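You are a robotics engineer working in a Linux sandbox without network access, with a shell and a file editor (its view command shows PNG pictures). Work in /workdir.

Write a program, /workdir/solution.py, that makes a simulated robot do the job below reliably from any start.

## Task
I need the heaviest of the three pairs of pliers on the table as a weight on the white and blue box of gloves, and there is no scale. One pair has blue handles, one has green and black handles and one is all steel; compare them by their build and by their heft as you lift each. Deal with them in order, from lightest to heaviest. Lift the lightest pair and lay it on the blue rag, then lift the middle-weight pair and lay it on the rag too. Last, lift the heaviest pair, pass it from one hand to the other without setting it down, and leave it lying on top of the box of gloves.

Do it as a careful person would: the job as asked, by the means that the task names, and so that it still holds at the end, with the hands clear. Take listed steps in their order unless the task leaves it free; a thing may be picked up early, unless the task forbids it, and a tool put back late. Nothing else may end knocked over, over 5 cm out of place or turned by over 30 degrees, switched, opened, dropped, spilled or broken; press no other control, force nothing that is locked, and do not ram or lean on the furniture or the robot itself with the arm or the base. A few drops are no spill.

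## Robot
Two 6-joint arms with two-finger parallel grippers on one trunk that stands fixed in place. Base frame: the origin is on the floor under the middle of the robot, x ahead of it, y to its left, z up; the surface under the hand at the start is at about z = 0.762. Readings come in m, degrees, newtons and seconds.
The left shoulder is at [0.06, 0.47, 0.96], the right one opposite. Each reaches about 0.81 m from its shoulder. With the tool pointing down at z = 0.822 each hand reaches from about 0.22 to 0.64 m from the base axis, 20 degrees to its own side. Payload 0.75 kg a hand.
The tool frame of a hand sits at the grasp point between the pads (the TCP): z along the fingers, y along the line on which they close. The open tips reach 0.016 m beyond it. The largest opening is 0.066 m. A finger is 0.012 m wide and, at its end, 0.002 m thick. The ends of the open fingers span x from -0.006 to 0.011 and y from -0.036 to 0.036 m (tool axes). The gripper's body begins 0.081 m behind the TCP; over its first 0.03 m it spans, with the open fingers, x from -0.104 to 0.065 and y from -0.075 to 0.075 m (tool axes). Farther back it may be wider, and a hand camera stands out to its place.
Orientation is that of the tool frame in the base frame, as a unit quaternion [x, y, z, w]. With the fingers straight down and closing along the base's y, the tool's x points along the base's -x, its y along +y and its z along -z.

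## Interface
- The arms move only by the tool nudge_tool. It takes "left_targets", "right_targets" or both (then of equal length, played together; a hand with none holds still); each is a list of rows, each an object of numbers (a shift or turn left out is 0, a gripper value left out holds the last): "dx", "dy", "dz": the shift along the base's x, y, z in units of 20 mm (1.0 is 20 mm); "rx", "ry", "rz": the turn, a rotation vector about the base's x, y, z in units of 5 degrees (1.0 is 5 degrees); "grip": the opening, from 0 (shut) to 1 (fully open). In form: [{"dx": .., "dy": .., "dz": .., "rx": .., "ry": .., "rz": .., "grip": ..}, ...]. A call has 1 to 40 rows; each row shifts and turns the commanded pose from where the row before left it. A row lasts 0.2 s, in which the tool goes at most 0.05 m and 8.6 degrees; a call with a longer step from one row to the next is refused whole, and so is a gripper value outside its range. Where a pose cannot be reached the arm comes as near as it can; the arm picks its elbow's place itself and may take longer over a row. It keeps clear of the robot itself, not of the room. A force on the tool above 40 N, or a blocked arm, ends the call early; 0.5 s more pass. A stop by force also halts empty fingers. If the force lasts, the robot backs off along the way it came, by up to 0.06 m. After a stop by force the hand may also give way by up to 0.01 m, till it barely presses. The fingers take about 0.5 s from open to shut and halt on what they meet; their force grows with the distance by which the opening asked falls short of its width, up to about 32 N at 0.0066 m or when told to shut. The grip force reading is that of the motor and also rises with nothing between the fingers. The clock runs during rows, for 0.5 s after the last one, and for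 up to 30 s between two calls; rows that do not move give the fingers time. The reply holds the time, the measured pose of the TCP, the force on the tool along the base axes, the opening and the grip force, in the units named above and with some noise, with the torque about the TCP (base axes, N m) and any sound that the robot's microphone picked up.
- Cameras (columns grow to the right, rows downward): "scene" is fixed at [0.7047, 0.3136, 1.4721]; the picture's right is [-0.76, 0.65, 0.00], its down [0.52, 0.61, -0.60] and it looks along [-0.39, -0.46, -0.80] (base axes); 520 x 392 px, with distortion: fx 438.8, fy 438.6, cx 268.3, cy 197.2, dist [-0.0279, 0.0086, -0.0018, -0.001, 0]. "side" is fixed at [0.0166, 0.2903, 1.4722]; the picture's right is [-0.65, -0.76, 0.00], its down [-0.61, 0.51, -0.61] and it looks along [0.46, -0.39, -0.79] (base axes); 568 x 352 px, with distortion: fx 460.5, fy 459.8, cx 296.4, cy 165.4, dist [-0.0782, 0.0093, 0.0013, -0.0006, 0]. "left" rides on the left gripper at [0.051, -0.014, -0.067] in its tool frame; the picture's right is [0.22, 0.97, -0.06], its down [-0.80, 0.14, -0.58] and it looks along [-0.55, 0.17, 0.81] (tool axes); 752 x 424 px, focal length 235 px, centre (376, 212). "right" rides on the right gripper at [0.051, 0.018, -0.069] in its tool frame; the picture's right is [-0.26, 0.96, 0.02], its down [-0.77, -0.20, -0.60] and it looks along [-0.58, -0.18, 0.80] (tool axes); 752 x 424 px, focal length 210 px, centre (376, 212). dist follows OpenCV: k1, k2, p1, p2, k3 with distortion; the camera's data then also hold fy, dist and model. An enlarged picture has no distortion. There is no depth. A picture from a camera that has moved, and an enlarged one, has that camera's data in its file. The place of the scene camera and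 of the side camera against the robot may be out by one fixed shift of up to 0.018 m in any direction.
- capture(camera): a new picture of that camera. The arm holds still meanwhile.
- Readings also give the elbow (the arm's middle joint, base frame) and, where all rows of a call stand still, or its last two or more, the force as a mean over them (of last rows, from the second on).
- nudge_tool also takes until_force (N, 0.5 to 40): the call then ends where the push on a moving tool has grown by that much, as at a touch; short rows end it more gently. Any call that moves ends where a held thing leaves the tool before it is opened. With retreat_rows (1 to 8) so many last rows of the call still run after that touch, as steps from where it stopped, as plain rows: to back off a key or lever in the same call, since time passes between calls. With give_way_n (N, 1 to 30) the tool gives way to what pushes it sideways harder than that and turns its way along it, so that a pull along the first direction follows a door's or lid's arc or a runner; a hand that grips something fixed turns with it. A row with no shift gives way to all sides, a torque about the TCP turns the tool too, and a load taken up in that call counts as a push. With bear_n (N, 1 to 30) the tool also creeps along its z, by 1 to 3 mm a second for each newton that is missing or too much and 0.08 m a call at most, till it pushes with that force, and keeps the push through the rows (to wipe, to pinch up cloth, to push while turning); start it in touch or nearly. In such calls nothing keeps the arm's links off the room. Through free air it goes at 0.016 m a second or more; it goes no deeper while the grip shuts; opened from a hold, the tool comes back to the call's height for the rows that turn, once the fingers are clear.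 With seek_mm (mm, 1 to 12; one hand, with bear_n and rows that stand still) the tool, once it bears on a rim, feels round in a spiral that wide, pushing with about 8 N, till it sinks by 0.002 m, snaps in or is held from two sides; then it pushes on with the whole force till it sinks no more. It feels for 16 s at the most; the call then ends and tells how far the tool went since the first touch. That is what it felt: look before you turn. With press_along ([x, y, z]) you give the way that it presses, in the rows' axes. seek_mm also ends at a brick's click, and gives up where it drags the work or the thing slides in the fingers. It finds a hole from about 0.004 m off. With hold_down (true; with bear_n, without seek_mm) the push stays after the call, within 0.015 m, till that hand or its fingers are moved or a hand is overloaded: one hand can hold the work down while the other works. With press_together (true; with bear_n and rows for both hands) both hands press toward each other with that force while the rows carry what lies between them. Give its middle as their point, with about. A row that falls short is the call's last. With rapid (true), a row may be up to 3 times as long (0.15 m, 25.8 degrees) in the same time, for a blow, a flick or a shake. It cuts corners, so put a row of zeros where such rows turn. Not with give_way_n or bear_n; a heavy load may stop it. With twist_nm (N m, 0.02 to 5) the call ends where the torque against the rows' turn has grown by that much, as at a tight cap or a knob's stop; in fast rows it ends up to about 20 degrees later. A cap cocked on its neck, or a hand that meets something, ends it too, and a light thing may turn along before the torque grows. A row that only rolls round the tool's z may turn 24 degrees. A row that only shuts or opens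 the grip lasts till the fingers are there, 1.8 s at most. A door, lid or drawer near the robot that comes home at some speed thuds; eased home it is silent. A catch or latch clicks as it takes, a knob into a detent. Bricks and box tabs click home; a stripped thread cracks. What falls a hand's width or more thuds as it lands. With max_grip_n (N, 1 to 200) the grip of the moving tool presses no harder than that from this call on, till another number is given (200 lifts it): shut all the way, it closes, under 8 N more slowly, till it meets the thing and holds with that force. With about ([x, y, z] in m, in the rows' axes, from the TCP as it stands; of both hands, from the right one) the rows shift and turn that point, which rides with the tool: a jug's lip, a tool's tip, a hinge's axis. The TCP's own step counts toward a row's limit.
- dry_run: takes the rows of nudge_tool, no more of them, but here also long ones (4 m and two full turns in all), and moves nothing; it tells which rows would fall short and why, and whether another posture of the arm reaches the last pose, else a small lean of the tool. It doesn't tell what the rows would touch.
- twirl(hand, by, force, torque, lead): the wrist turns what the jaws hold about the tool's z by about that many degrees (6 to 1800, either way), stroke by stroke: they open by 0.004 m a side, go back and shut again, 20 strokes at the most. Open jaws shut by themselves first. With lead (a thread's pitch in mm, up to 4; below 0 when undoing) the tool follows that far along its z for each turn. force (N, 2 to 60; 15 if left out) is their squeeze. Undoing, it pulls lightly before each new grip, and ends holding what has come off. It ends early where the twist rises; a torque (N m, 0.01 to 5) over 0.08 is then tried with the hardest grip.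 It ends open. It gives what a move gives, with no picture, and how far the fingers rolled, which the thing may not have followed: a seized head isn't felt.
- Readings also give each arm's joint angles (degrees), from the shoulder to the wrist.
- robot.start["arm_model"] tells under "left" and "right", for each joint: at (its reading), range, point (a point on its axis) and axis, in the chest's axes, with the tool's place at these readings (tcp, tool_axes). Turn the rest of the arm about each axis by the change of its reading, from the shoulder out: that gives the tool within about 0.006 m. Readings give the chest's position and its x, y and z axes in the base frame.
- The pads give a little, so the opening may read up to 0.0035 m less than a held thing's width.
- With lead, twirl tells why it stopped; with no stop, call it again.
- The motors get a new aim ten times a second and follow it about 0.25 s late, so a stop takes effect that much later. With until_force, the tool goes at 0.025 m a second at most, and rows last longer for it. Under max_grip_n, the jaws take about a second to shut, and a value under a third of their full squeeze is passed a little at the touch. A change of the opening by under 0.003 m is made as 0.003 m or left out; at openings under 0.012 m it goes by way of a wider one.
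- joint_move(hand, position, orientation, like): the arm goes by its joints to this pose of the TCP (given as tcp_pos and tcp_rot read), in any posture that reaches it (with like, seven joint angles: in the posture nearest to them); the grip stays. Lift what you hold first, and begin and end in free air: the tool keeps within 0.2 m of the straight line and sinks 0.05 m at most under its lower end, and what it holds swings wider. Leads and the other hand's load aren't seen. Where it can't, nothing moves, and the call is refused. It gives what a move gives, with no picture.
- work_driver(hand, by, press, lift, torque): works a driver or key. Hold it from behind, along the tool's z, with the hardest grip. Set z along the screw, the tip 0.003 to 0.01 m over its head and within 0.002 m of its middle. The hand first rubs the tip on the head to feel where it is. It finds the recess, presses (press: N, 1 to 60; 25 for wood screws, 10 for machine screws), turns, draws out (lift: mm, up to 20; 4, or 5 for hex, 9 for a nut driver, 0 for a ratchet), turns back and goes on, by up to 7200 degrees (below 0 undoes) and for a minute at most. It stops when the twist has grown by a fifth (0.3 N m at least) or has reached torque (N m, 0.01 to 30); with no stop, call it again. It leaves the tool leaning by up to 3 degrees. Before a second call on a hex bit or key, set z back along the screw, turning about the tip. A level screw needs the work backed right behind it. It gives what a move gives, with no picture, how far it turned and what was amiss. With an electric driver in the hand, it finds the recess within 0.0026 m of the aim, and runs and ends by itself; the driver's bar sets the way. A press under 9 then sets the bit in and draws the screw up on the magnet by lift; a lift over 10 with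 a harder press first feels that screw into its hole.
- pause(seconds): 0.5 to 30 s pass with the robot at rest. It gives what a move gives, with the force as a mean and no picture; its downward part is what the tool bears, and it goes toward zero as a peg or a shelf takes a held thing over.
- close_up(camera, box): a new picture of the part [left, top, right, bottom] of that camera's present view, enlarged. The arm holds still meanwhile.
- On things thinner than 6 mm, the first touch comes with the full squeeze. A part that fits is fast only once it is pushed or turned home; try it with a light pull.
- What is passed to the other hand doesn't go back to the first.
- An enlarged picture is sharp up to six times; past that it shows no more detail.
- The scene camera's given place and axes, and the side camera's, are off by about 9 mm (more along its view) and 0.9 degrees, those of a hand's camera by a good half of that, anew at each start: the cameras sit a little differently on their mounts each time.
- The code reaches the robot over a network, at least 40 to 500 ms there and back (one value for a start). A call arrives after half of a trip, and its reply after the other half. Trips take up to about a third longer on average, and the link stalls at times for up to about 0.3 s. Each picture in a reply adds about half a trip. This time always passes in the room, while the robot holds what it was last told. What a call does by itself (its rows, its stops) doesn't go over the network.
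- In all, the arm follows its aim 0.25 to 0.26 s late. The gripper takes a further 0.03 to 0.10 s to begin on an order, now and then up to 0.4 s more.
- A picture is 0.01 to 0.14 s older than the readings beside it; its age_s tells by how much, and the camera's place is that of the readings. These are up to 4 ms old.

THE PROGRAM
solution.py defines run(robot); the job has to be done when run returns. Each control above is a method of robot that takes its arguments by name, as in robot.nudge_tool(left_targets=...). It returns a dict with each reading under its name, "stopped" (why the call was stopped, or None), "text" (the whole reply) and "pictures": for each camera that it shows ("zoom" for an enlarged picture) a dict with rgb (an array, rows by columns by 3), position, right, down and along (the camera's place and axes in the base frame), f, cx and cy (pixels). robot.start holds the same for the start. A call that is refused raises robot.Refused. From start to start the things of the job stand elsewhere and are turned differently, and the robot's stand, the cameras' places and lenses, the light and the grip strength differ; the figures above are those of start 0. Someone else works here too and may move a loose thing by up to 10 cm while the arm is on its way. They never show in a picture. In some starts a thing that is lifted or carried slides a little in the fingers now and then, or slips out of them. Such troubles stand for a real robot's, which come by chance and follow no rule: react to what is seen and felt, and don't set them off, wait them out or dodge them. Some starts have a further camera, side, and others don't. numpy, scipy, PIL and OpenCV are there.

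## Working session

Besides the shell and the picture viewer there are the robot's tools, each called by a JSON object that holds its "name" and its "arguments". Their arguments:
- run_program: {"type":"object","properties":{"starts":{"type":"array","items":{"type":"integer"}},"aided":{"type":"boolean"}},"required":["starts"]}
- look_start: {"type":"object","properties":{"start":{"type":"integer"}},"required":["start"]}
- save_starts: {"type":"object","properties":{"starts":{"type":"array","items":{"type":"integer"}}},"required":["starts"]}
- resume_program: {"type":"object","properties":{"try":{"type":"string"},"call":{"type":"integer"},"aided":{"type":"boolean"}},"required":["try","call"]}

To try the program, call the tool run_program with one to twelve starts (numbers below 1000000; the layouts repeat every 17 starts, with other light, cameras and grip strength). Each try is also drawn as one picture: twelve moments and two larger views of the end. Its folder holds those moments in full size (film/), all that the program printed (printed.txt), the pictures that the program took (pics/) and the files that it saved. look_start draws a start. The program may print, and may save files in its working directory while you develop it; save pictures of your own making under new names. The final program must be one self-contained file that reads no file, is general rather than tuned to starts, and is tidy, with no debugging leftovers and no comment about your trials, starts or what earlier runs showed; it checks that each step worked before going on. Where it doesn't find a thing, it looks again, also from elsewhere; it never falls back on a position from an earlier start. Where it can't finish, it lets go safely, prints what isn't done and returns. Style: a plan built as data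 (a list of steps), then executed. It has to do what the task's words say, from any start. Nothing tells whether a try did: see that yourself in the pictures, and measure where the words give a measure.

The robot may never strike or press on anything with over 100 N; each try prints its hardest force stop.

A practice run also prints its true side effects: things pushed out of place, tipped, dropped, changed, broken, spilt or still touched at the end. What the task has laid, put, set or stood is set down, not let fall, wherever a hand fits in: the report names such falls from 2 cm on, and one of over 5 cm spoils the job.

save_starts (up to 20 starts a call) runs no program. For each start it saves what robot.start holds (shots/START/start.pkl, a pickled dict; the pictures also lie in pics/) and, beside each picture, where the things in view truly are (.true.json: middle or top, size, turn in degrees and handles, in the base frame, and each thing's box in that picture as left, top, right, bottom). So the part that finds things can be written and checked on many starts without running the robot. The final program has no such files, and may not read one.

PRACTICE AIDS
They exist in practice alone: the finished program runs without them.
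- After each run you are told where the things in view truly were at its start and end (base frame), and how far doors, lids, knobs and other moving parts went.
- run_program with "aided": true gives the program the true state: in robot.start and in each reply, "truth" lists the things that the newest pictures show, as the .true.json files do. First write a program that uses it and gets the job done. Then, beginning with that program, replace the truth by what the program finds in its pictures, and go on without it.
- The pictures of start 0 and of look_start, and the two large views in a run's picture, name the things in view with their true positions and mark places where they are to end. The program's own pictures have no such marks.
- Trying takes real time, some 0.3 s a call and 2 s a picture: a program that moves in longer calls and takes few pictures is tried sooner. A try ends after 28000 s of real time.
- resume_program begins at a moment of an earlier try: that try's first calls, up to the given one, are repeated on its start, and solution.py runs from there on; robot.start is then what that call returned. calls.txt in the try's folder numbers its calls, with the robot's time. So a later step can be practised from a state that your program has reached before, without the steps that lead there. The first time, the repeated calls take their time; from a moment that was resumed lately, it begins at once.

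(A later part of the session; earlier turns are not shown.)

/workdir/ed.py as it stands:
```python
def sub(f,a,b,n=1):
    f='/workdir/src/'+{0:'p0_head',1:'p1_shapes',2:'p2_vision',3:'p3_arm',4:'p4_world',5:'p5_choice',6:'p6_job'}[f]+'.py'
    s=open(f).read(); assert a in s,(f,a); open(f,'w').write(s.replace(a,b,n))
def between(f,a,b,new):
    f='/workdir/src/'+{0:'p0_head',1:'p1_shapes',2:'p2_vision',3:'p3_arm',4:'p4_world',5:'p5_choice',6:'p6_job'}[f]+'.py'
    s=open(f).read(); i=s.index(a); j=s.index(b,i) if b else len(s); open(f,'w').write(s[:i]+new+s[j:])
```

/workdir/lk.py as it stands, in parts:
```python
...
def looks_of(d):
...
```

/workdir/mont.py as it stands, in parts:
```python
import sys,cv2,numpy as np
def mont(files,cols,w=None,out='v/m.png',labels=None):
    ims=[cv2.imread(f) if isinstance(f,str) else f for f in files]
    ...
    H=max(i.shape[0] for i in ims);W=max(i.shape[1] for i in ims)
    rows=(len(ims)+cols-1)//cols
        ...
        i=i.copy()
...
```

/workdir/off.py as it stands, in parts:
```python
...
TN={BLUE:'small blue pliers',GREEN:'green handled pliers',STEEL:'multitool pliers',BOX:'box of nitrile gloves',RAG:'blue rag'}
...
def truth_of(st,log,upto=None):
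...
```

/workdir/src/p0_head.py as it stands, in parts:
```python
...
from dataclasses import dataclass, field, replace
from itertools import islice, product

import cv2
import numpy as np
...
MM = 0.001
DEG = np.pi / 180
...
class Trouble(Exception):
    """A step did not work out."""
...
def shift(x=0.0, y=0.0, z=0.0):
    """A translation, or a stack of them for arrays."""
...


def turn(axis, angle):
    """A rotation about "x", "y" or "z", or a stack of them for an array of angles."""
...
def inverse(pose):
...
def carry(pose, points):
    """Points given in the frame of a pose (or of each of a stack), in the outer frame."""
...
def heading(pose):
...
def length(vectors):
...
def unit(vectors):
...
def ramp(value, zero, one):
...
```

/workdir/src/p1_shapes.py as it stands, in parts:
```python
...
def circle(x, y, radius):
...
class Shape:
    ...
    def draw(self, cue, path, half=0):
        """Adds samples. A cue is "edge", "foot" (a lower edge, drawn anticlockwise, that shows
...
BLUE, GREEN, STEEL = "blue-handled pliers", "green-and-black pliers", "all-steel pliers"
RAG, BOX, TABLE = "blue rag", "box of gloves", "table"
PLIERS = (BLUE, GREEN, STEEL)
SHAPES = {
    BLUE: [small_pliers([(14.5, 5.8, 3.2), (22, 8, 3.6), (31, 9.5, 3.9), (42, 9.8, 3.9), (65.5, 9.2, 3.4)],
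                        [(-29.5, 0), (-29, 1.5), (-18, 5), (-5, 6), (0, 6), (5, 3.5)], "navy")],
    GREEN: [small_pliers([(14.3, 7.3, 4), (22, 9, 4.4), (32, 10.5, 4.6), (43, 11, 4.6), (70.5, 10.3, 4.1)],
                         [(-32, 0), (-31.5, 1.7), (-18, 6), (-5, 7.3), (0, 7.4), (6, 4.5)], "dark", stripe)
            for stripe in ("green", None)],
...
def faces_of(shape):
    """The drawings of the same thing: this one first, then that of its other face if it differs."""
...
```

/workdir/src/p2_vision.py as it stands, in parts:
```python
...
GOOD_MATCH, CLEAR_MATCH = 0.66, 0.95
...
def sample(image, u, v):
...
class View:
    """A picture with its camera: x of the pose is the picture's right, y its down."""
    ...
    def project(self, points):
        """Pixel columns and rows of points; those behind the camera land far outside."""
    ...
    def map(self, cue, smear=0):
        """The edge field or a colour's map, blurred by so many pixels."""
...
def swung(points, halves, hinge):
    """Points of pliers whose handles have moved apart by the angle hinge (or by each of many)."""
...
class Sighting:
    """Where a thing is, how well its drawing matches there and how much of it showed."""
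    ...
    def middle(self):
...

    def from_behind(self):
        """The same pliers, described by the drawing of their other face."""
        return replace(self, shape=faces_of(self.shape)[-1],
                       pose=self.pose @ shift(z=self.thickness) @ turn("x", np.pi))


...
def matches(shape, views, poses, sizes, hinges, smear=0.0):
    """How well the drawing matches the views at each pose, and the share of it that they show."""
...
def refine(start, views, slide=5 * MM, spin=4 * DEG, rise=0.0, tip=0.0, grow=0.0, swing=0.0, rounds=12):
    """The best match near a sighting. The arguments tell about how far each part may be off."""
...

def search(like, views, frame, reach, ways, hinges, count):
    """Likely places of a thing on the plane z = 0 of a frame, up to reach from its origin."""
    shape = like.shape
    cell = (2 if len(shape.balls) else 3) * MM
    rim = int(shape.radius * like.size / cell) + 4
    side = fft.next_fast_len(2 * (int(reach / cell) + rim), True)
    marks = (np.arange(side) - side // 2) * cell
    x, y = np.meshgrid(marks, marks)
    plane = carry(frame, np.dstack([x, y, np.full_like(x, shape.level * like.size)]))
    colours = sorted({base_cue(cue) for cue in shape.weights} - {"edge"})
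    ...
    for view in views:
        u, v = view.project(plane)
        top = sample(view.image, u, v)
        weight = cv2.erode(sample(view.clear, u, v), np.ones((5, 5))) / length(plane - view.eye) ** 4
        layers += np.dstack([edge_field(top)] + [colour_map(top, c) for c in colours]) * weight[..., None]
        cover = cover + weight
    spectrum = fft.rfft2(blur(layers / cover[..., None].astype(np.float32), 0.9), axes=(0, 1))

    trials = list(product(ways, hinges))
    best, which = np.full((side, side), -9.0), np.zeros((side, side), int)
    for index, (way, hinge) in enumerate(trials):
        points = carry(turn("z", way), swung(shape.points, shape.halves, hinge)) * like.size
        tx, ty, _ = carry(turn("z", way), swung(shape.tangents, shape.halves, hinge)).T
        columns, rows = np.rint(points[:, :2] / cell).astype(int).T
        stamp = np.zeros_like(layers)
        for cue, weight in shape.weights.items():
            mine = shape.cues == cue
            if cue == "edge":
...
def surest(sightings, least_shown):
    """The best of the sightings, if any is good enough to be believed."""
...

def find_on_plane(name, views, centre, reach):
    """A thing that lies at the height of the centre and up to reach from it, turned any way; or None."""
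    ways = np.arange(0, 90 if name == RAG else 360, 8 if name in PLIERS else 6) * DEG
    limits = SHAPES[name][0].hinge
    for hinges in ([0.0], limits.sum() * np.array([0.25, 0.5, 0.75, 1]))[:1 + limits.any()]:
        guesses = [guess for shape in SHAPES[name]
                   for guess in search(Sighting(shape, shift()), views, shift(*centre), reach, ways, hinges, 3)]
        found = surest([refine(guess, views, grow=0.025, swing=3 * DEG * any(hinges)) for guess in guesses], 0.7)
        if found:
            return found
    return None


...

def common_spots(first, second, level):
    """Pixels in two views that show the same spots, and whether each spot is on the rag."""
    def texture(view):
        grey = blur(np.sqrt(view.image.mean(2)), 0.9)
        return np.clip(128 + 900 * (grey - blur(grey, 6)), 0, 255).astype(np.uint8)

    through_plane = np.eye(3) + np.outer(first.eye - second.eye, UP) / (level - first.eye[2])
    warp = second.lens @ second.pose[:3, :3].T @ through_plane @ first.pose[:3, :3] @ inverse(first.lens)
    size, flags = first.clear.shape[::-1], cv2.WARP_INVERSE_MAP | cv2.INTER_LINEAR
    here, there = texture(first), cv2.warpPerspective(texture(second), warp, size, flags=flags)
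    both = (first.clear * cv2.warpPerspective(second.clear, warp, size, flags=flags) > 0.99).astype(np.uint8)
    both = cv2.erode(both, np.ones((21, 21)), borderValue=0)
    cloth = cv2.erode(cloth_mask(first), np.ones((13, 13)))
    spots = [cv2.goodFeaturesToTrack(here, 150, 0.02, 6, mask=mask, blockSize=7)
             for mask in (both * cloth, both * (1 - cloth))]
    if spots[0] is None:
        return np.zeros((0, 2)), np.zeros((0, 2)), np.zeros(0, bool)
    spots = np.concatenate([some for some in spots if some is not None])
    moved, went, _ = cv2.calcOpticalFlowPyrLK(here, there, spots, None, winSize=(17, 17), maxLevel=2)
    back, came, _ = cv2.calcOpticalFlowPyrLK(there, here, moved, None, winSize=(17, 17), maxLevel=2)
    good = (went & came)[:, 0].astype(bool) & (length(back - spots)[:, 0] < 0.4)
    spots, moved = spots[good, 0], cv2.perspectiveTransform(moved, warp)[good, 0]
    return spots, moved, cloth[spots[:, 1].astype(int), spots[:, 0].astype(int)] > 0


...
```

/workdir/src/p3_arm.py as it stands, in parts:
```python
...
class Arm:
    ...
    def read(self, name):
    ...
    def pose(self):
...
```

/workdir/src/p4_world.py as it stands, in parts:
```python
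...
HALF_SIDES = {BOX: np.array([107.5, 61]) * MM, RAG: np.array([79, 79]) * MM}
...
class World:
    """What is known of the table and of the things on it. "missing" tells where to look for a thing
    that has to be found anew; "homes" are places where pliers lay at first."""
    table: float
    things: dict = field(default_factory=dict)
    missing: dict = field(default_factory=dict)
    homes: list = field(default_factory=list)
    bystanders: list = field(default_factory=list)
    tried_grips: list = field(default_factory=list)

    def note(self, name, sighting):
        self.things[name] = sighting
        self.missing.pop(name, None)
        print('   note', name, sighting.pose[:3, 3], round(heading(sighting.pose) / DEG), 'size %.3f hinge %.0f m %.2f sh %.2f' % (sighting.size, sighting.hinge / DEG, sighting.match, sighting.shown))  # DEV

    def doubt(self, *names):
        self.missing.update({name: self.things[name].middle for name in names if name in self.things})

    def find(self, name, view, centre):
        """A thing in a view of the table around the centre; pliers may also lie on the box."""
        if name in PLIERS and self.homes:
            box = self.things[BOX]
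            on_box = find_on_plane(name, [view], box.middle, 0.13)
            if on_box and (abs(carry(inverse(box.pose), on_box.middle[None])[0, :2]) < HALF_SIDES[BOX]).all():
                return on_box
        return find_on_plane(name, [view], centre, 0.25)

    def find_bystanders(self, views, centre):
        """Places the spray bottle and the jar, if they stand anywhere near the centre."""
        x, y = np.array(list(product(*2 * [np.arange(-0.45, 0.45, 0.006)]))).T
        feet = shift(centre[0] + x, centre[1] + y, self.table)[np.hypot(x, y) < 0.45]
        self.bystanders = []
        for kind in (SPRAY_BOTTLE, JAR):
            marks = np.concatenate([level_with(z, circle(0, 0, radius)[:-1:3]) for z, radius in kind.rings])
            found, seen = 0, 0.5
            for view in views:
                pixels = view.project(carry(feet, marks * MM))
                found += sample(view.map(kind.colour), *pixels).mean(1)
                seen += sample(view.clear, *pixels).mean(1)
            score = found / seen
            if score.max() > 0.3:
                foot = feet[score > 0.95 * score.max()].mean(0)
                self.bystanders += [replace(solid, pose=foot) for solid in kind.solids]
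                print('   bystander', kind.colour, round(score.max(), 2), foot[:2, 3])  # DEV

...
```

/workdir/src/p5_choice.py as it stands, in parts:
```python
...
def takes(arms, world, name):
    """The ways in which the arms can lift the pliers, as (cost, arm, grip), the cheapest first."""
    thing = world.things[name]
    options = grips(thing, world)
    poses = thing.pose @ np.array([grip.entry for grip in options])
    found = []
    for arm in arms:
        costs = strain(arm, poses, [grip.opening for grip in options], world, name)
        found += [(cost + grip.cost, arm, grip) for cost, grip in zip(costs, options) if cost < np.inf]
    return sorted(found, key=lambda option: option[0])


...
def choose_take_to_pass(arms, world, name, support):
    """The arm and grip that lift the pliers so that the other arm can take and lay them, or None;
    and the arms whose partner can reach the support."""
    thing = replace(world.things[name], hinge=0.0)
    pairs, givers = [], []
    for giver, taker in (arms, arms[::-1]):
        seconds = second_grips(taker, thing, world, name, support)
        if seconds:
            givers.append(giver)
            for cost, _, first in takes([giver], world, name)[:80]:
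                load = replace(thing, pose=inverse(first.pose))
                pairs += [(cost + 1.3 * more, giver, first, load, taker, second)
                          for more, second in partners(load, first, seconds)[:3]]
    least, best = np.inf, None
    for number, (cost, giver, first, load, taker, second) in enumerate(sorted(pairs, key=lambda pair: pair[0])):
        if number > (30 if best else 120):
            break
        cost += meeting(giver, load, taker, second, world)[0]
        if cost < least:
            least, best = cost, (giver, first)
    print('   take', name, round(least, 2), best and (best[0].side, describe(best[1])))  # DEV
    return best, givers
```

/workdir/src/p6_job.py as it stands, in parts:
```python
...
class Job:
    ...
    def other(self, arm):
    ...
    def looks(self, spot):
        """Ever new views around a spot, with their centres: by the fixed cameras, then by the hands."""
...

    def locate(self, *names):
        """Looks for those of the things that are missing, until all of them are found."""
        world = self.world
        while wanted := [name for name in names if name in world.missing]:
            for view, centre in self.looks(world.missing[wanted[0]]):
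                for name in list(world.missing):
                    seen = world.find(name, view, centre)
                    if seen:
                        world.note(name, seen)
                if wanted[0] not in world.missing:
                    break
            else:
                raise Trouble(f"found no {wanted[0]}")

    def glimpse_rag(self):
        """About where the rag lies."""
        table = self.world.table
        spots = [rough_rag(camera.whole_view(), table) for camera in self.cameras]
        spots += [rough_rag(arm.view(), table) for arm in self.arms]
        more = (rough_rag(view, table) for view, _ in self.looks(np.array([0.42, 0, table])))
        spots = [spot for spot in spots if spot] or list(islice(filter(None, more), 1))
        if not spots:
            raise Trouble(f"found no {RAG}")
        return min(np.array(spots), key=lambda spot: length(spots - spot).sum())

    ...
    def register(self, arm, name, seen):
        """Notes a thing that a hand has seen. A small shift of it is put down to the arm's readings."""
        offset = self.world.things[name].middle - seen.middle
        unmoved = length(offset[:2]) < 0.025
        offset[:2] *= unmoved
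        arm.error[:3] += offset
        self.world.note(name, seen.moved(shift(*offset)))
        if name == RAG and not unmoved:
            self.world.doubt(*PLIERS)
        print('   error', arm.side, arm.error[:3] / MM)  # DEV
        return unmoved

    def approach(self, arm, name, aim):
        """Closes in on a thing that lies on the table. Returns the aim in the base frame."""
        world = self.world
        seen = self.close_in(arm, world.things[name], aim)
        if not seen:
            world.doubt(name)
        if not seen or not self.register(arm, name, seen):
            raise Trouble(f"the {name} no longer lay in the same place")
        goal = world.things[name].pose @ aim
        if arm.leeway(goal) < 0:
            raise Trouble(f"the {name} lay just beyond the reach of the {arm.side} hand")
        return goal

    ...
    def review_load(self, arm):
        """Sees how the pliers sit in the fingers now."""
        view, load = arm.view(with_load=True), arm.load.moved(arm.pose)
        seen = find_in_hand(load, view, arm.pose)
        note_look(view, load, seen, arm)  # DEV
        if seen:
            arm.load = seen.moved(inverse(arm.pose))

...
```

```bash
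cd /workdir && cat ed.py off.py lk.py t14.py t15.py t16.py; nproc; ls; ls runs
```

```text
def sub(f,a,b,n=1):
    f='/workdir/src/'+{0:'p0_head',1:'p1_shapes',2:'p2_vision',3:'p3_arm',4:'p4_world',5:'p5_choice',6:'p6_job'}[f]+'.py'
    s=open(f).read(); assert a in s,(f,a); open(f,'w').write(s.replace(a,b,n))
def between(f,a,b,new):
    f='/workdir/src/'+{0:'p0_head',1:'p1_shapes',2:'p2_vision',3:'p3_arm',4:'p4_world',5:'p5_choice',6:'p6_job'}[f]+'.py'
    s=open(f).read(); i=s.index(a); j=s.index(b,i) if b else len(s); open(f,'w').write(s[:i]+new+s[j:])
import glob
exec(''.join(open(f).read() for f in sorted(glob.glob('/workdir/src/p*.py'))))
import pickle,os,time,types,json,sys
from mont import mont
np.set_printoptions(precision=2,suppress=True,linewidth=220)
TN={BLUE:'small blue pliers',GREEN:'green handled pliers',STEEL:'multitool pliers',BOX:'box of nitrile gloves',RAG:'blue rag'}
HN={BLUE:'small blue pliers handle',GREEN:'green handled pliers handle',STEEL:'multitool handle'}
def truth_of(st,log,upto=None):
    T={t['name']:t for t in st.get('truth',[])}
    for n,k,r in log[:upto]:
        if isinstance(r,dict):
            for t in r.get('truth',[]) or []: T[t['name']]=t
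    return T
def true_xy(T,name):
    if name in HN:
        return np.array(T[HN[name]]['pivot']) if HN[name] in T else None
    return np.array(T[TN[name]]['centre'])
def shots_of(st,log):
    rd=dict(st);out=[]
    for i,(n,k,r) in enumerate(log):
        if n=='capture': out.append((i,k['camera'],r['pictures'][k['camera']],dict(rd)))
        elif isinstance(r,dict) and 'left_tcp_pos' in r: rd.update(r)
    return out
def draw(view,sightings,scale=1,crop=None,pad=30):
    im=np.clip(view.image[...,::-1]*220,0,255).astype(np.uint8)
    im=cv2.resize(im,None,fx=scale,fy=scale,interpolation=cv2.INTER_CUBIC)
    al=[]
    for s in sightings:
        e=np.array([base_cue(c)=='edge' and c!='foot' for c in s.shape.cues])
        P=carry(s.pose,swung(s.shape.points,s.shape.halves,s.hinge)*s.size)[e]
        u,v=view.project(P);u=(u+.5)*scale-.5;v=(v+.5)*scale-.5
        al.append(np.c_[u,v])
        for a,b in zip(u,v):
            if abs(a)<1e4 and abs(b)<1e4: cv2.circle(im,(int(round(a)),int(round(b))),1 if scale>1 else 0,(0,0,255),-1)
    if crop and al:
        al=np.concatenate(al);c=(al.max(0)+al.min(0))/2;h=int((al.max(0)-al.min(0)).max()/2+pad)
        h=min(h,900)
        im=cv2.resize(cv2.getRectSubPix(im,(2*h,2*h),tuple(map(float,c))),(crop,crop),interpolation=cv2.INTER_AREA)
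    return im
def true_world(s,face=0):
    T={t['name']:t for k in (s,s+17) for f in glob.glob(f'/workdir/shots/{k}/pics/*.true.json') for t in json.load(open(f))['things']}
    for f in glob.glob('/workdir/v/c*.pkl'):
        if int(os.path.basename(f)[1:-4])%17==s: T={**pickle.load(open(f,'rb'))[1],**T}
    st=pickle.load(open(f'/workdir/shots/{s}/start.pkl','rb'));rd=dict(st)
    arms=[Arm(types.SimpleNamespace(start=st),k,rd) for k in('left','right')]
    w=World(T[TN[BOX]]['foot_top_z'][0]);z=w.table
    b=T[TN[BOX]];w.things[BOX]=Sighting(SHAPES[BOX][0],shift(*b['centre'][:2],z)@turn('z',b['yaw']*DEG))
    r=T[TN[RAG]];d=np.subtract(r['corners'][1],r['corners'][0]);w.things[RAG]=Sighting(SHAPES[RAG][0],shift(*r['centre'][:2],z)@turn('z',np.arctan2(d[1],d[0])))
    for n in PLIERS:
        t=T[TN[n]];yaw=(t['yaw']+5*(n==STEEL))*DEG
        p=T[HN[n]]['pivot'] if HN[n] in T else carry(shift(*t['centre'])@turn('z',yaw),np.array([(-.02,-.02,0) if n==STEEL else (-.02,.004,0)]))[0]
        w.things[n]=Sighting(SHAPES[n][face if n==STEEL else 0],shift(*p[:2],z)@turn('z',yaw));w.homes.append(w.things[n].middle)
    for k,n in enumerate(('cleaner spray','jar lid')):
        if n in T: w.bystanders+=[replace(p,pose=shift(*T[n]['centre'][:2],z)@turn('z',(T[n]['yaw']+180)*DEG)@shift(-.008*(k==0))@p.pose) for p in (SPRAY_BOTTLE,JAR)[k].solids]
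    return w,arms,T
def describe(g):
    return 'at %.0f,%.0f lean %.0f cant %.0f half %d spare %.0f camx %.1f' % (*g.pose[:2, 3] * 1000, np.degrees(np.arcsin(-g.pose[2, 0])), np.degrees(np.arcsin(g.entry[2, 1])), g.half, (g.opening - g.width) * 1000, g.pose[0, 0])
exec(open('/workdir/off.py').read())
def looks_of(d):
    st,log=pickle.load(open(d+'/log.pkl','rb'));out=[]
    for i,pose,clear,like,seen,hand in pickle.load(open(d+'/looks.pkl','rb')):
        while log[i][0] not in('capture','close_up'): i-=1
        p=list(log[i][2]['pictures'].values())[0];v=View(p,pose)
        v.clear=np.unpackbits(clear)[:v.clear.size].reshape(v.clear.shape).astype('f4')
        un=lambda s:s and Sighting(SHAPES[s[0][0]][s[0][1]],*s[1:])
        out.append((i,v,un(like),un(seen),hand,like[0][0]))
    return st,log,out
if __name__=='__main__':
    st,log,L=looks_of(sys.argv[1]);ims=[];labs=[]
    sel=eval(sys.argv[2]) if len(sys.argv)>2 else None
    for i,v,like,seen,hand,n in L:
        if sel and i not in sel: continue
        im=draw(v,[seen or like],1);im[cv2.morphologyEx(v.clear,cv2.MORPH_GRADIENT,np.ones((2,2)))>0]=(0,255,255)
        s=seen or like;u,w=v.project(carry(s.pose,swung(s.shape.points,s.shape.halves,s.hinge)*s.size)[s.shape.cues=='edge'])
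        for a,b in zip(u,w):
            if abs(a)<1e4 and abs(b)<1e4: cv2.circle(im,(int(a),int(b)),1,(0,0,255) if seen else (255,0,255),-1)
        ims.append(im);labs.append(f'{i} '+('%.2f %.2f'%(seen.match,seen.shown) if seen else 'none'))
    mont(ims,3 if len(ims)>4 else 2,600 if len(ims)>4 else None,'v/m.png',labs)
exec(open('/workdir/off.py').read())
out=[]
for d in sorted(glob.glob('runs/01[01]_*')):
    st,log=pickle.load(open(d+'/log.pkl','rb'));last=None;cnt=0
    for i,(n,k,r) in enumerate(log):
        if n!='close_up' or k==last: continue
        last=k;cnt+=1
        if cnt>12: break
        T=truth_of(st,log,i+1);v=View(r['pictures']['zoom']);z=T[TN[BOX]]['foot_top_z'][0]
        ray=v.rays(np.array([v.clear.shape[::-1]])/2)[0];c=v.eye+ray*(z-v.eye[2])/ray[2]
        for name in PLIERS:
            t=T[TN[name]];lim=SHAPES[name][0].hinge
            for centre,reach in ((c,.25),(np.r_[T[TN[BOX]]['centre'][:2],z+.066],.13))[:1+(name==STEEL)]:
                for f,shape in enumerate(SHAPES[name]):
                    for g in search(Sighting(shape,shift()),[v],shift(*centre),reach,np.arange(0,360,8)*DEG,lim.sum()*np.linspace(0,1,5 if name==STEEL else 2),3):
                        s=refine(g,[v],grow=.025,swing=3*DEG)
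                        ok=length((s.middle-t['centre'])[:2])<.045 and abs(s.middle[2]-t['centre'][2])<.03 and abs((heading(s.pose)/DEG-t['yaw']+180)%360-180)<32
                        out.append((d,i,name,f,s.pose,s.size,s.hinge,s.match,s.shown,ok,int(t['tilt']>90)))
    print(d,len(out),flush=True)
pickle.dump(out,open('v/far.pkl','wb'))
exec(open('/workdir/off.py').read())
import collections
F=pickle.load(open('v/far.pkl','rb'));logs={}
def feats(s,v):
    sh=s.shape;P=carry(s.pose,swung(sh.points,sh.halves,s.hinge)*s.size);Tg=swung(sh.tangents,sh.halves,s.hinge)@s.pose[:3,:3].T
    e=sh.cues=='edge';P,Tg=P[e],Tg[e]
    def val(P):
        u,w=v.project(P[None]);du,dv=np.subtract(v.project((P+Tg*MM)[None]),(u,w));f=sample(v.map('edge'),u,w)
        return ((f[...,0]*(du*du-dv*dv)+f[...,1]*2*du*dv)/(du*du+dv*dv+1e-9))[0]
    x=val(P);N=np.cross(Tg,UP);side=(val(P+N*.004)+val(P-N*.004))/2
    jaw=sh.points[e,0]<0
    return x.mean(),x[jaw].mean(),side.mean(),(x>.3).mean()
G=collections.defaultdict(list)
for r in F:
    if r[8]>.7: G[r[:3]].append(r)
rows=collections.defaultdict(list)
for (d,i,name),rs in G.items():
    if d not in logs: logs={d:pickle.load(open(d+'/log.pkl','rb'))[1]}
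    v=View(logs[d][i][2]['pictures']['zoom'])
    for f in range(len(SHAPES[name])):
        for lab,sel in (('true',[r for r in rs if r[9] and r[3]==f and (r[10]==f or name==BLUE)]),('false',[r for r in rs if not r[9] and r[3]==f]),('face',[r for r in rs if r[9] and r[3]==f and r[10]!=f])):
            if sel:
                r=max(sel,key=lambda r:r[7]);rows[name,f,lab].append((r[7],*feats(Sighting(SHAPES[name][f],*r[4:7]),v)))
for k in sorted(rows):
    a=np.array(rows[k]);a=a[np.argsort(a[:,0])]
    print(k,len(a),'m',np.percentile(a[:,0],[0,10,50,90,100]),'| mean of','low5' if k[2]=='true' else 'top5',(a[:5] if k[2]=='true' else a[-5:]).mean(0))
print(np.array(rows[STEEL,1,'true']))
exec(open('/workdir/off.py').read())
F=pickle.load(open('v/far.pkl','rb'));logs={};ims=[];labs=[];best={}
for r in F:
    d,i,name,f=r[:4]
    if d not in logs: logs[d]=pickle.load(open(d+'/log.pkl','rb'))
    T=truth_of(*logs[d],i+1);s=Sighting(SHAPES[name][f],*r[4:9])
    if r[8]>.7 and (length((s.middle-T[TN[name]]['centre'])[:2])>.11):
        best.setdefault((name,f),[]).append((r[7],d,i,s))
for k,v in best.items():
    v.sort(key=lambda x:-x[0]);print(k,np.array([x[0] for x in v[:14]]))
    for m,d,i,s in v[:12:2] if k[0]!=BLUE else []:
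        ims.append(draw(View(logs[d][1][i][2]['pictures']['zoom']),[s],2,crop=220));labs.append('%d %.2f %.2f'%(k[1],m,s.shown))
mont(ims,6,None,'v/m.png',labs)
2
an1.py
an2.py
an3.py
an4.py
an5.py
an6.py
build.sh
dev_tail.py
ed.py
exp1.py
exp2.py
fingerfit.py
jt.py
lib0.py
lk.py
mont.py
off.py
pics
runs
shots
solution.py
src
start0
summ.py
summ2.py
t1.py
t10.py
t11.py
t12.py
t13.py
t14.py
t15.py
t16.py
t2.py
t3.py
t4.py
t5.py
t6.py
t7.py
t8.py
t9.py
tr.py
v
002_start1
003_start3
004_start3
005_start3
007_start5
008_start17
008_start18
008_start19
008_start20
008_start22
008_start23
008_start25
008_start27
008_start28
008_start29
008_start30
008_start32
009_start17
010_start17
010_start18
010_start19
010_start27
011_start19
011_start20
011_start21
011_start23
011_start24
011_start27
```

```bash
cd /workdir && cat > t17.py <<'EOF'
exec(open('/workdir/off.py').read())
import collections
F=pickle.load(open('v/far.pkl','rb'));logs={}
def feats(s,v):
    sh=s.shape;P=carry(s.pose,swung(sh.points,sh.halves,s.hinge)*s.size);Tg=swung(sh.tangents,sh.halves,s.hinge)@s.pose[:3,:3].T
    e=sh.cues=='edge';P,Tg=P[e],Tg[e]
    def val(P):
        u,w=v.project(P[None]);du,dv=np.subtract(v.project((P+Tg*MM)[None]),(u,w));f=sample(v.map('edge'),u,w)
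        return ((f[...,0]*(du*du-dv*dv)+f[...,1]*2*du*dv)/(du*du+dv*dv+1e-9))[0]
    x=val(P)
    sc=[matches(sh,[v],np.array([shift(r*np.cos(a),r*np.sin(a))@s.pose for a in np.arange(16)*np.pi/8]),np.full(16,s.size),np.full(16,s.hinge))[0] for r in (.005,.03)]
    jaw=sh.points[e,0]<0
    return x.mean(),x[jaw].mean(),sc[0].mean(),sc[1].max(),sc[1].mean(),unit(v.eye-s.middle)[2]
G=collections.defaultdict(list)
for r in F:
    if r[8]>.7: G[r[:3]].append(r)
rows=collections.defaultdict(list)
for (d,i,name),rs in G.items():
    if d not in logs: logs={d:pickle.load(open(d+'/log.pkl','rb'))}
    v=View(logs[d][1][i][2]['pictures']['zoom']);T=truth_of(*logs[d],i+1)
    far=lambda r:length((Sighting(SHAPES[name][r[3]],*r[4:7]).middle-T[TN[name]]['centre'])[:2])>.13
    for f in range(len(SHAPES[name])):
        for lab,sel in (('true',[r for r in rs if r[9] and r[3]==f and (r[10]==f or name==BLUE)]),('false',[r for r in rs if far(r) and r[3]==f])):
            if sel:
                r=max(sel,key=lambda r:r[7]);rows[name,f,lab].append((r[7],*feats(Sighting(SHAPES[name][f],*r[4:7]),v)))
for k in sorted(rows):
    a=np.array(rows[k]);a=a[np.argsort(a[:,0])]
    print(k,len(a));print(a[:4] if k[2]=='true' else a[-4:])
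EOF
python3 t17.py
```

```text
('all-steel pliers', 0, 'false') 60
[[0.71 0.5  0.36 0.49 0.53 0.31 0.75]
 [0.73 0.52 0.83 0.67 0.73 0.52 0.58]
 [0.75 0.38 0.   0.53 0.52 0.36 0.75]
 [0.85 0.58 0.83 0.75 0.77 0.59 0.58]]
('all-steel pliers', 0, 'true') 22
[[0.53 0.42 0.24 0.36 0.4  0.19 0.63]
 [0.59 0.46 0.51 0.35 0.29 0.2  0.62]
 [0.78 0.55 0.57 0.57 0.45 0.33 0.62]
 [0.78 0.61 0.44 0.51 0.48 0.33 0.62]]
('all-steel pliers', 1, 'false') 63
[[0.71 0.5  0.   0.39 0.42 0.3  0.68]
 [0.72 0.66 0.43 0.41 0.46 0.27 0.74]
 [0.77 0.68 0.76 0.67 0.71 0.52 0.58]
 [0.89 0.53 0.   0.51 0.45 0.31 0.74]]
('all-steel pliers', 1, 'true') 7
[[0.49 0.48 0.57 0.33 0.34 0.22 0.73]
 [0.87 0.77 0.99 0.34 0.24 0.11 0.63]
 [0.93 0.89 0.75 0.34 0.27 0.18 0.78]
 [0.95 0.9  0.77 0.34 0.25 0.17 0.78]]
('blue-handled pliers', 0, 'false') 41
[[0.6  0.6  0.76 0.22 0.61 0.2  0.63]
 [0.61 0.67 0.77 0.2  0.55 0.14 0.79]
 [0.62 0.78 0.74 0.27 0.43 0.12 0.74]
 [0.64 0.85 0.76 0.26 0.21 0.13 0.62]]
('blue-handled pliers', 0, 'true') 48
[[0.37 0.51 0.6  0.26 0.41 0.1  0.8 ]
 [0.64 0.44 0.18 0.33 0.19 0.01 0.75]
 [0.65 0.71 0.99 0.27 0.28 0.06 0.65]
 [0.69 0.79 1.1  0.29 0.27 0.07 0.65]]
('green-and-black pliers', 0, 'false') 38
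[[0.58 0.81 0.66 0.45 0.43 0.26 0.57]
 [0.58 0.84 0.77 0.46 0.45 0.26 0.58]
 [0.59 0.86 0.8  0.43 0.55 0.26 0.57]
 [0.64 0.95 0.8  0.45 0.46 0.31 0.57]]
('green-and-black pliers', 0, 'true') 25
[[0.47 0.5  0.67 0.33 0.53 0.17 0.7 ]
 [0.47 0.51 0.68 0.33 0.53 0.17 0.7 ]
 [0.98 0.92 1.08 0.41 0.28 0.01 0.65]
 [1.   1.14 1.31 0.48 0.38 0.17 0.67]]
('green-and-black pliers', 1, 'false') 44
[[0.83 0.83 0.7  0.64 0.57 0.35 0.57]
 [0.83 0.82 0.68 0.63 0.59 0.36 0.57]
 [0.84 0.87 0.81 0.61 0.8  0.37 0.57]
 [0.91 0.95 0.8  0.63 0.64 0.43 0.57]]
('green-and-black pliers', 1, 'true') 5
[[ 0.77  0.89  0.26  0.4   0.3  -0.02  0.9 ]
 [ 0.83  0.97  1.02  0.3   0.28  0.02  0.75]
 [ 0.98  1.13  0.95  0.29  0.16 -0.15  0.75]
 [ 0.98  1.13  0.96  0.28  0.13 -0.15  0.75]]
```

```bash
cd /workdir && cat > e1.py <<'EOF'
from ed import *
sub(2,'''    def from_behind(self):''','''    def hinged(self, hinge, still_half):
        """The same pliers after one half has swung to this hinge angle."""
        return replace(self, hinge=hinge, pose=self.pose @ turn("z", still_half * (self.hinge - hinge) / 2))

    def lies_like(self, other):
        """Whether it lies as another sighting of it does, but for the errors of the cameras."""
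        turned = abs(heading(inverse(self.pose) @ other.pose)) + abs(self.hinge - other.hinge)
        return (length((self.middle - other.middle)[:2]) < 0.025 and turned < 14 * DEG
                and np.allclose(self.shape.balls, other.shape.balls))

    def from_behind(self):''')
sub(2,'''def search(like, views, frame, reach, ways, hinges, count):
    """Likely places of a thing on the plane z = 0 of a frame, up to reach from its origin."""''',
'''def search(like, views, frame, reach, trials, count):
    """Likely places of a thing on the plane z = 0 of a frame, up to reach from its origin.
    Each trial is a way that it may point and a hinge angle."""''')
sub(2,'''    trials = list(product(ways, hinges))
''','')
between(2,'def find_on_plane','def common_spots','''def against_background(sighting, views):
    """Pliers, with their match lowered where the drawing also fits the ground around them."""
    around = shift(*circle(0, 0, 0.03).T) @ sighting.pose
    ones = np.ones(len(around))
    ground = matches(sighting.shape, views, around, sighting.size * ones, sighting.hinge * ones)[0].mean()
    return replace(sighting, match=sighting.match - max(0, ground - 0.15))


def sightings_on_plane(name, views, centre, reach):
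    """Batches of possible sightings of a thing that lies at the height of the centre and up to reach from it."""
    ways = np.arange(0, 90 if name == RAG else 360, 8 if name in PLIERS else 6) * DEG
    limits = SHAPES[name][0].hinge
    for hinges in ([0.0], limits.sum() * np.array([0.25, 0.5, 0.75, 1]))[:1 + limits.any()]:
        for shape in SHAPES[name]:
            guesses = search(Sighting(shape, shift()), views, shift(*centre), reach, list(product(ways, hinges)), 3)
            found = [refine(guess, views, grow=0.025, swing=3 * DEG * any(hinges)) for guess in guesses]
            yield [against_background(one, views) for one in found] if name in PLIERS else found


def find_on_plane(name, views, centre, reach):
    return surest(sum(sightings_on_plane(name, views, centre, reach), []), 0.7)


def find_near(like, view, tip=0.0):
    """A thing within a few centimetres of where it is expected, seen from close by; or None."""
    def polished(guess):
        for share in (1, 0.4):
            guess = refine(guess, [view], slide=4 * MM * share, spin=4 * DEG * share, rise=5 * MM * share,
                           tip=tip, swing=4 * DEG)
        return guess

    unmoved = polished(like)
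    if unmoved.match > CLEAR_MATCH and unmoved.shown > 0.15:
        return unmoved
    trials = [(way, hinge) for hinge in np.unique([like.hinge, *np.linspace(*like.shape.hinge, 4)])
              for way in np.arange(-36, 37, 6) * DEG if abs(way) < 19 * DEG + abs(hinge - like.hinge) / 2]
    guesses = []
    for face in faces_of(like.shape):
        some = [guess for z in np.arange(-36, 37, 9) * MM
                for guess in search(replace(like, shape=face), [view], like.pose @ shift(z=z), 0.05, trials, 1)]
        guesses += sorted(some, key=lambda guess: -guess.match)[:3]
    best = surest([unmoved, *map(polished, guesses)], 0.15)
    return unmoved if best and unmoved.match > best.match - 0.04 else best


def find_in_hand(like, view, hand, held_half):
    """Pliers that may have slid, tipped or swung shut in the fingers of the hand with the camera; or None."""
    slide, tip, hinge = np.array(list(product(
        np.arange(-15, 16, 3) * MM, np.arange(-60, 61, 4) * DEG, np.linspace(*like.shape.hinge, 7)))).T
    pads = hand @ shift(z=-like.thickness / 2)
    poses = pads @ turn("y", tip) @ inverse(pads) @ like.hinged(hinge, held_half).pose
    poses[:, :3, 3] += np.outer(slide, unit(np.cross(hand[:3, 1], like.pose[:3, 2])))
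    match, shown = matches(like.shape, [view], poses, np.full(len(poses), like.size), hinge, smear=1.5 * MM)
    guesses = [like] + [replace(like, pose=poses[i], hinge=hinge[i]) for i in np.argsort(-match * np.sqrt(shown))[:4]]
    return surest([refine(guess, [view], slide=3 * MM, spin=3 * DEG, rise=3 * MM, tip=3 * DEG, swing=4 * DEG, rounds=18)
                   for guess in guesses], 0.3)


''')
sub(4,'''    tried_grips: list = field(default_factory=list)
''','''    tried_grips: list = field(default_factory=list)
    refuted: list = field(default_factory=list)
''')
between(4,'    def find(self, name, view, centre):','    def find_bystanders','''    def refute(self, name):
        """Notes that a thing did not show from close by where it was thought to be."""
        self.refuted.append((name, self.things[name]))
        self.doubt(name)

    def credit(self, name, seen):
        """How far a sighting of a missing thing is to be believed, on the scale of its match."""
        as_before = name in self.things and seen.lies_like(self.things[name])
        refuted = sum(name == other and seen.lies_like(wrong) for other, wrong in self.refuted)
        strayed = ramp(length(seen.middle - self.missing[name]), 0.15, 0.3) if self.homes else 0
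        return seen.match * ramp(seen.shown, 0.2, 0.8) + 0.3 * as_before - 0.3 * np.sqrt(refuted) - 0.12 * strayed

    def shows_on_box(self, view, seen):
        box, sight = self.things[BOX], view.eye - seen.middle
        crossing = seen.middle + sight * (box.middle[2] - seen.middle[2]) / sight[2]
        return (abs(carry(inverse(box.pose), crossing[None])[0, :2]) < HALF_SIDES[BOX]).all()

    def sightings(self, name, view, centre):
        """Batches of possible sightings of a thing: where it was, on the box, on the table around the centre."""
        if name in self.things:
            yield [refine(self.things[name], [view], slide=8 * MM, rounds=16)]
        may_be_on_box = name in PLIERS and bool(self.homes)
        if may_be_on_box:
            for batch in sightings_on_plane(name, [view], self.things[BOX].middle, 0.13):
                yield [seen for seen in batch if self.shows_on_box(view, seen)]
        for batch in sightings_on_plane(name, [view], centre, 0.25):
            yield [seen for seen in batch if not (may_be_on_box and self.shows_on_box(view, seen))]

    def find(self, name, view, centre):
        """The credit and the sighting of what looks most like a missing thing in a view."""
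        best = 0, None
        for batch in self.sightings(name, view, centre):
            best = max([best, *((self.credit(name, seen), seen) for seen in batch)], key=itemgetter(0))
            if best[0] > CLEAR_MATCH:
                break
        print('   find', name, round(best[0], 2), best[1] and best[1].middle)  # DEV
        return best

''')
sub(0,'''from itertools import islice, product
''','''from itertools import islice, product
from operator import itemgetter
''')
between(6,'    def locate(self','    def glimpse_rag','''    def locate(self, *names):
        """Looks for those of the things that are missing. The more views show nothing better,
        the sooner a less than clear sighting is believed."""
        world = self.world
        while wanted := [name for name in names if name in world.missing]:
            best = dict.fromkeys(world.missing, (0, None))
            for count, (view, centre) in enumerate(self.looks(world.missing[wanted[0]])):
                for name in list(world.missing):
                    credit, seen = best[name] = max(best[name], world.find(name, view, centre), key=itemgetter(0))
                    if credit > max(GOOD_MATCH, CLEAR_MATCH - 0.08 * (count + 1)):
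                        world.note(name, seen)
                if wanted[0] not in world.missing:
                    break
            else:
                raise Trouble(f"found no {wanted[0]}")

''')
sub(6,'''        unmoved = length(offset[:2]) < 0.025
''','''        unmoved = seen.lies_like(self.world.things[name])
''')
sub(6,'''            world.doubt(name)
        if not seen or not''','''            world.refute(name)
        if not seen or not''')
sub(6,'find_in_hand(load, view, arm.pose)','find_in_hand(load, view, arm.pose, arm.hold.half)')
EOF
python3 e1.py; sed -i 's/key=lambda option: option\[0\]/key=itemgetter(0)/; s/key=lambda pair: pair\[0\]/key=itemgetter(0)/' src/p5_choice.py; grep -n "look\|clasp\|meeting\|take \|While" runs/011_start19/dev.txt | sed -n '12,40p' | cut -c1-200;  grep -n "look\|clasp\|meeting\|take \|While" runs/011_start23/dev.txt | tail -16 | cut -c1-200
```

```text
89:[100]    look ('green-and-black pliers', 0) (array([-0.4,  1.6,  1. ,  0. ,  0. , -0.5]), 'hinge 0 m 1.07 sh 1.00')
94:[114]    clasp 0.0309 0.0298 32.5
105:[126]    look ('green-and-black pliers', 0) (array([-2.7,  0.2,  1.7, -1.7,  4.3,  0.4]), 'hinge 0 m 0.97 sh 0.83')
107:[128]    look ('blue rag', 0) (array([ 2.7,  5. , 11.8,  0. ,  0. , -0.9]), 'hinge 0 m 1.06 sh 0.69')
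109:[131]    look ('blue rag', 0) (array([ 0.7, -1.1, -3. ,  0. ,  0. , -0.8]), 'hinge 0 m 1.05 sh 0.70')
116:[150]    look ('blue rag', 0) (array([-2.2,  0.7,  2.3,  0. ,  0. , -0.9]), 'hinge 0 m 1.02 sh 0.91')
120:[150]    look ('green-and-black pliers', 0) (array([-3.2, -2.5,  1.2,  0. ,  0. , -0.1]), 'hinge 1 m 0.93 sh 1.00')
124:[150]    take all-steel pliers 3.1 ('left', 'at 23,-23 lean -12 cant 0 half -1 spare 24 camx 0.8')
131:[158]    look ('all-steel pliers', 0) (array([  3.7, -10.3, -12.7,   0. ,   0. ,   1. ]), 'hinge 0 m 1.10 sh 1.00')
133:[160]    look ('all-steel pliers', 0) (array([ 1. , -2.2,  2.7,  0. ,  0. , -0. ]), 'hinge 0 m 1.13 sh 0.86')
138:[175]    clasp 0.0143 0.0147 32.9
148:[183]    look ('all-steel pliers', 0) (array([ 2.9, -1. , -0.2,  1.9,  1.9, -2.5]), 'hinge 0 m 1.19 sh 0.66')
149:[183]    meeting 2.19 (array([0.3859, 0.0375, 0.9828]), array([ 0.0011, -0.9981,  0.0622]), 'at 25,-25 lean 0 cant 0 half -1 spare 20 camx -0.7')
152:[189]    look ('all-steel pliers', 0) None
155:[194]    look ('all-steel pliers', 1) None
156:[194] While trying to pass the heaviest pliers to the other hand: the right hand did not see the all-steel pliers within its reach.
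158:[197]    look ('all-steel pliers', 0) (array([-1.7, -0. , -0.4, -5.6, -2.3,  1.2]), 'hinge 0 m 0.66 sh 0.65')
159:[197]    meeting 4.09 (array([0.3825, 0.0498, 1.0233]), array([ 0.1479, -0.9651,  0.2163]), 'at 34,-33 lean -12 cant 0 half -1 spare 20 camx 0.7')
163:[204]    look ('all-steel pliers', 0) (array([ 1.2, -0.1,  0.4,  4. , -1.1,  0.1]), 'hinge 0 m 1.08 sh 0.65')
166:[209]    look ('all-steel pliers', 1) (array([ 0.6, -7.3, -9.3,  5.3, -2.7, -2.6]), 'hinge 0 m 0.90 sh 0.96')
169:[211]    look ('all-steel pliers', 1) (array([-4.8, -4.3,  5. , -7.8, -6.3, -2.1]), 'hinge 0 m 0.83 sh 0.77')
172:[219]    clasp 0.0138 0.0137 33.1
178:[229]    look ('all-steel pliers', 1) (array([ 3.2, -1.9,  1.7,  4.9, -3.1, -3.2]), 'hinge 0 m 0.91 sh 0.40')
181:[231]    look ('box of gloves', 0) (array([ 6.1,  5.2, -2.6,  0. ,  0. ,  1.2]), 'hinge 0 m 0.73 sh 0.43')
183:[234]    look ('box of gloves', 0) (array([-0.3, -1.9, -0.8,  0. ,  0. , -0.2]), 'hinge 0 m 1.07 sh 0.40')
191:[250]    look ('box of gloves', 0) (array([ 0.5,  1.9,  1.2,  0. ,  0. , -0.1]), 'hinge 0 m 0.92 sh 0.91')
195:[250]    look ('all-steel pliers', 1) None
200:[251] While trying to lay the heaviest pliers on the box of gloves: the all-steel pliers did not come to lie on the box of gloves.
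201:[253]    take all-steel pliers 0.29 ('right', 'at 22,22 lean 0 cant 0 half 1 spare 24 camx -0.8')
187:[196]    clasp 0.0142 0.0146 29.1
197:[204]    look ('all-steel pliers', 0) (array([-0.8,  1.2,  1.6, -0.3, -0.2, -2.6]), 'hinge 0 m 1.23 sh 0.84')
198:[204]    meeting 1.82 (array([ 0.423 , -0.004 ,  0.9586]), array([-0.0715, -0.9329, -0.353 ]), 'at 24,-24 lean -12 cant 0 half -1 spare 20 camx -0.7')
201:[207]    look ('all-steel pliers', 0) (array([ 0.2,  0.1, -0.4,  1.3, -0.8,  0.1]), 'hinge 0 m 1.06 sh 0.84')
204:[211]    look ('all-steel pliers', 1) (array([-1.5, -7.2, -4. ,  1. , -2. , -0.4]), 'hinge 0 m 0.83 sh 1.00')
207:[213]    look ('all-steel pliers', 1) (array([-0.8, -0.5,  2.9,  1.6,  2.7, -0.7]), 'hinge 0 m 0.90 sh 0.99')
210:[217]    clasp 0.0142 0.0132 28.9
216:[227]    look ('all-steel pliers', 1) None
218:[229]    look ('box of gloves', 0) (array([-3.2,  1.4, -1.6,  0. ,  0. ,  0.4]), 'hinge 0 m 1.07 sh 0.43')
220:[231]    look ('box of gloves', 0) (array([ 2.8,  0.1,  2.2,  0. ,  0. , -0.1]), 'hinge 0 m 1.21 sh 0.51')
227:[245]    look ('box of gloves', 0) (array([-0. ,  0.5,  2. ,  0. ,  0. , -0. ]), 'hinge 0 m 1.08 sh 0.76')
231:[245]    look ('all-steel pliers', 1) (array([  6.3, -19.2,  -6.8,  -0. ,   0. , -23.1]), 'hinge -40 m 0.93 sh 0.92')
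263:[251]    take all-steel pliers 2.25 ('right', 'at 19,19 lean -12 cant 0 half 1 spare 24 camx -0.7')
267:[256]    look ('all-steel pliers', 0) None
268:[256] While trying to take the hands clear and check the result: the all-steel pliers no longer lay in the same place.
297:[264] Done: take the hands clear and check the result.
```

```bash
cd /workdir && cat > t18.py <<'EOF'
exec(open('/workdir/lk.py').read().split("if __name__")[0])
ims=[];labs=[]
for d,sel in (('runs/011_start19',{188:-1,193:None,196:-1,228:-1,249:None}),('runs/011_start23',{226:-1,244:None,166:None})):
    st,log,L=looks_of(d)
    for i,v,like,seen,hand,n in L:
        if i not in sel or n not in PLIERS: continue
        t=time.time()
        s=find_in_hand(like,v,hand,sel[i]) if sel[i] else find_near(like,v,tip=4*DEG*(i==193))
        print(d,i,s and (s.hinge/DEG,s.match,s.shown),time.time()-t, 'gravity in pliers frame',-(s or like).pose[2,:3])
        ims.append(draw(v,[s or like],2)[::1]);labs.append(f'{i} '+('%.2f %.0f'%(s.match,s.hinge/DEG) if s else 'none'))
mont(ims,3,600,'v/m.png',labs)
EOF
python3 t18.py
```

```text
   cands [(0.64, 0.65), (1.05, 0.74), (1.05, 0.74), (1.05, 0.74), (1.05, 0.74)]
runs/011_start19 188 (np.float64(-27.639952032941522), np.float64(1.053475834376804), np.float64(0.7403861433267593)) 0.9929399490356445 gravity in pliers frame [-0.93 -0.35 -0.08]
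   cands [(0.44, 0.98), (0.94, 0.99), (0.94, 0.99), (0.87, 0.99), (0.7, 0.99), (0.7, 0.98), (0.7, 0.99)]
runs/011_start19 193 (np.float64(-27.68476922405831), np.float64(0.9443124412708938), np.float64(0.9853689670562744)) 1.830735445022583 gravity in pliers frame [-0.96  0.28  0.07]
   cands [(0.64, 0.66), (1.05, 0.74), (1.05, 0.74), (1.05, 0.74), (1.05, 0.74)]
runs/011_start19 196 (np.float64(-27.461005494207736), np.float64(1.0502026405635208), np.float64(0.7363620847463608)) 0.9524643421173096 gravity in pliers frame [-0.94 -0.34 -0.07]
   cands [(0.91, 0.4), (0.96, 0.57), (0.97, 0.57), (0.97, 0.57), (0.97, 0.57)]
runs/011_start19 228 (np.float64(-42.0), np.float64(0.9692216899733102), np.float64(0.5680636465549469)) 0.7162380218505859 gravity in pliers frame [ 0.03 -0.09 -1.  ]
   cands [(0.49, 0.92), (0.55, 1.0), (0.71, 1.0), (0.54, 1.0), (0.53, 1.0), (0.52, 1.0), (0.5, 1.0)]
runs/011_start19 249 (np.float64(-33.73685049487458), np.float64(0.7067688999299593), np.float64(1.0000000298023224)) 1.8213276863098145 gravity in pliers frame [ 0.01  0.02 -1.  ]
   cands [(0.56, 0.99), (0.56, 0.99), (0.56, 0.99), (0.58, 1.0), (0.77, 0.99), (0.77, 0.99), (0.79, 1.0)]
runs/011_start23 166 (np.float64(3.580396012617806), np.float64(0.7929701520656388), np.float64(1.0000000149011612)) 1.0442841053009033 gravity in pliers frame [-0.01 -0.02 -1.  ]
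   cands [(0.32, 0.66), (0.85, 0.55), (0.86, 0.55), (0.85, 0.55), (0.73, 0.55)]
runs/011_start23 226 (np.float64(-42.0), np.float64(0.8580355080431858), np.float64(0.5511291399598122)) 0.7319164276123047 gravity in pliers frame [-0.07  0.07 -1.  ]
   cands [(0.58, 1.0), (0.61, 1.0), (0.97, 0.91), (0.91, 0.92), (0.31, 0.99), (0.31, 0.99), (0.56, 0.94)]
runs/011_start23 244 (np.float64(-40.972033842275245), np.float64(0.9686994961212787), np.float64(0.9084764719009399)) 1.8531441688537598 gravity in pliers frame [-0.    0.01 -1.  ]
```

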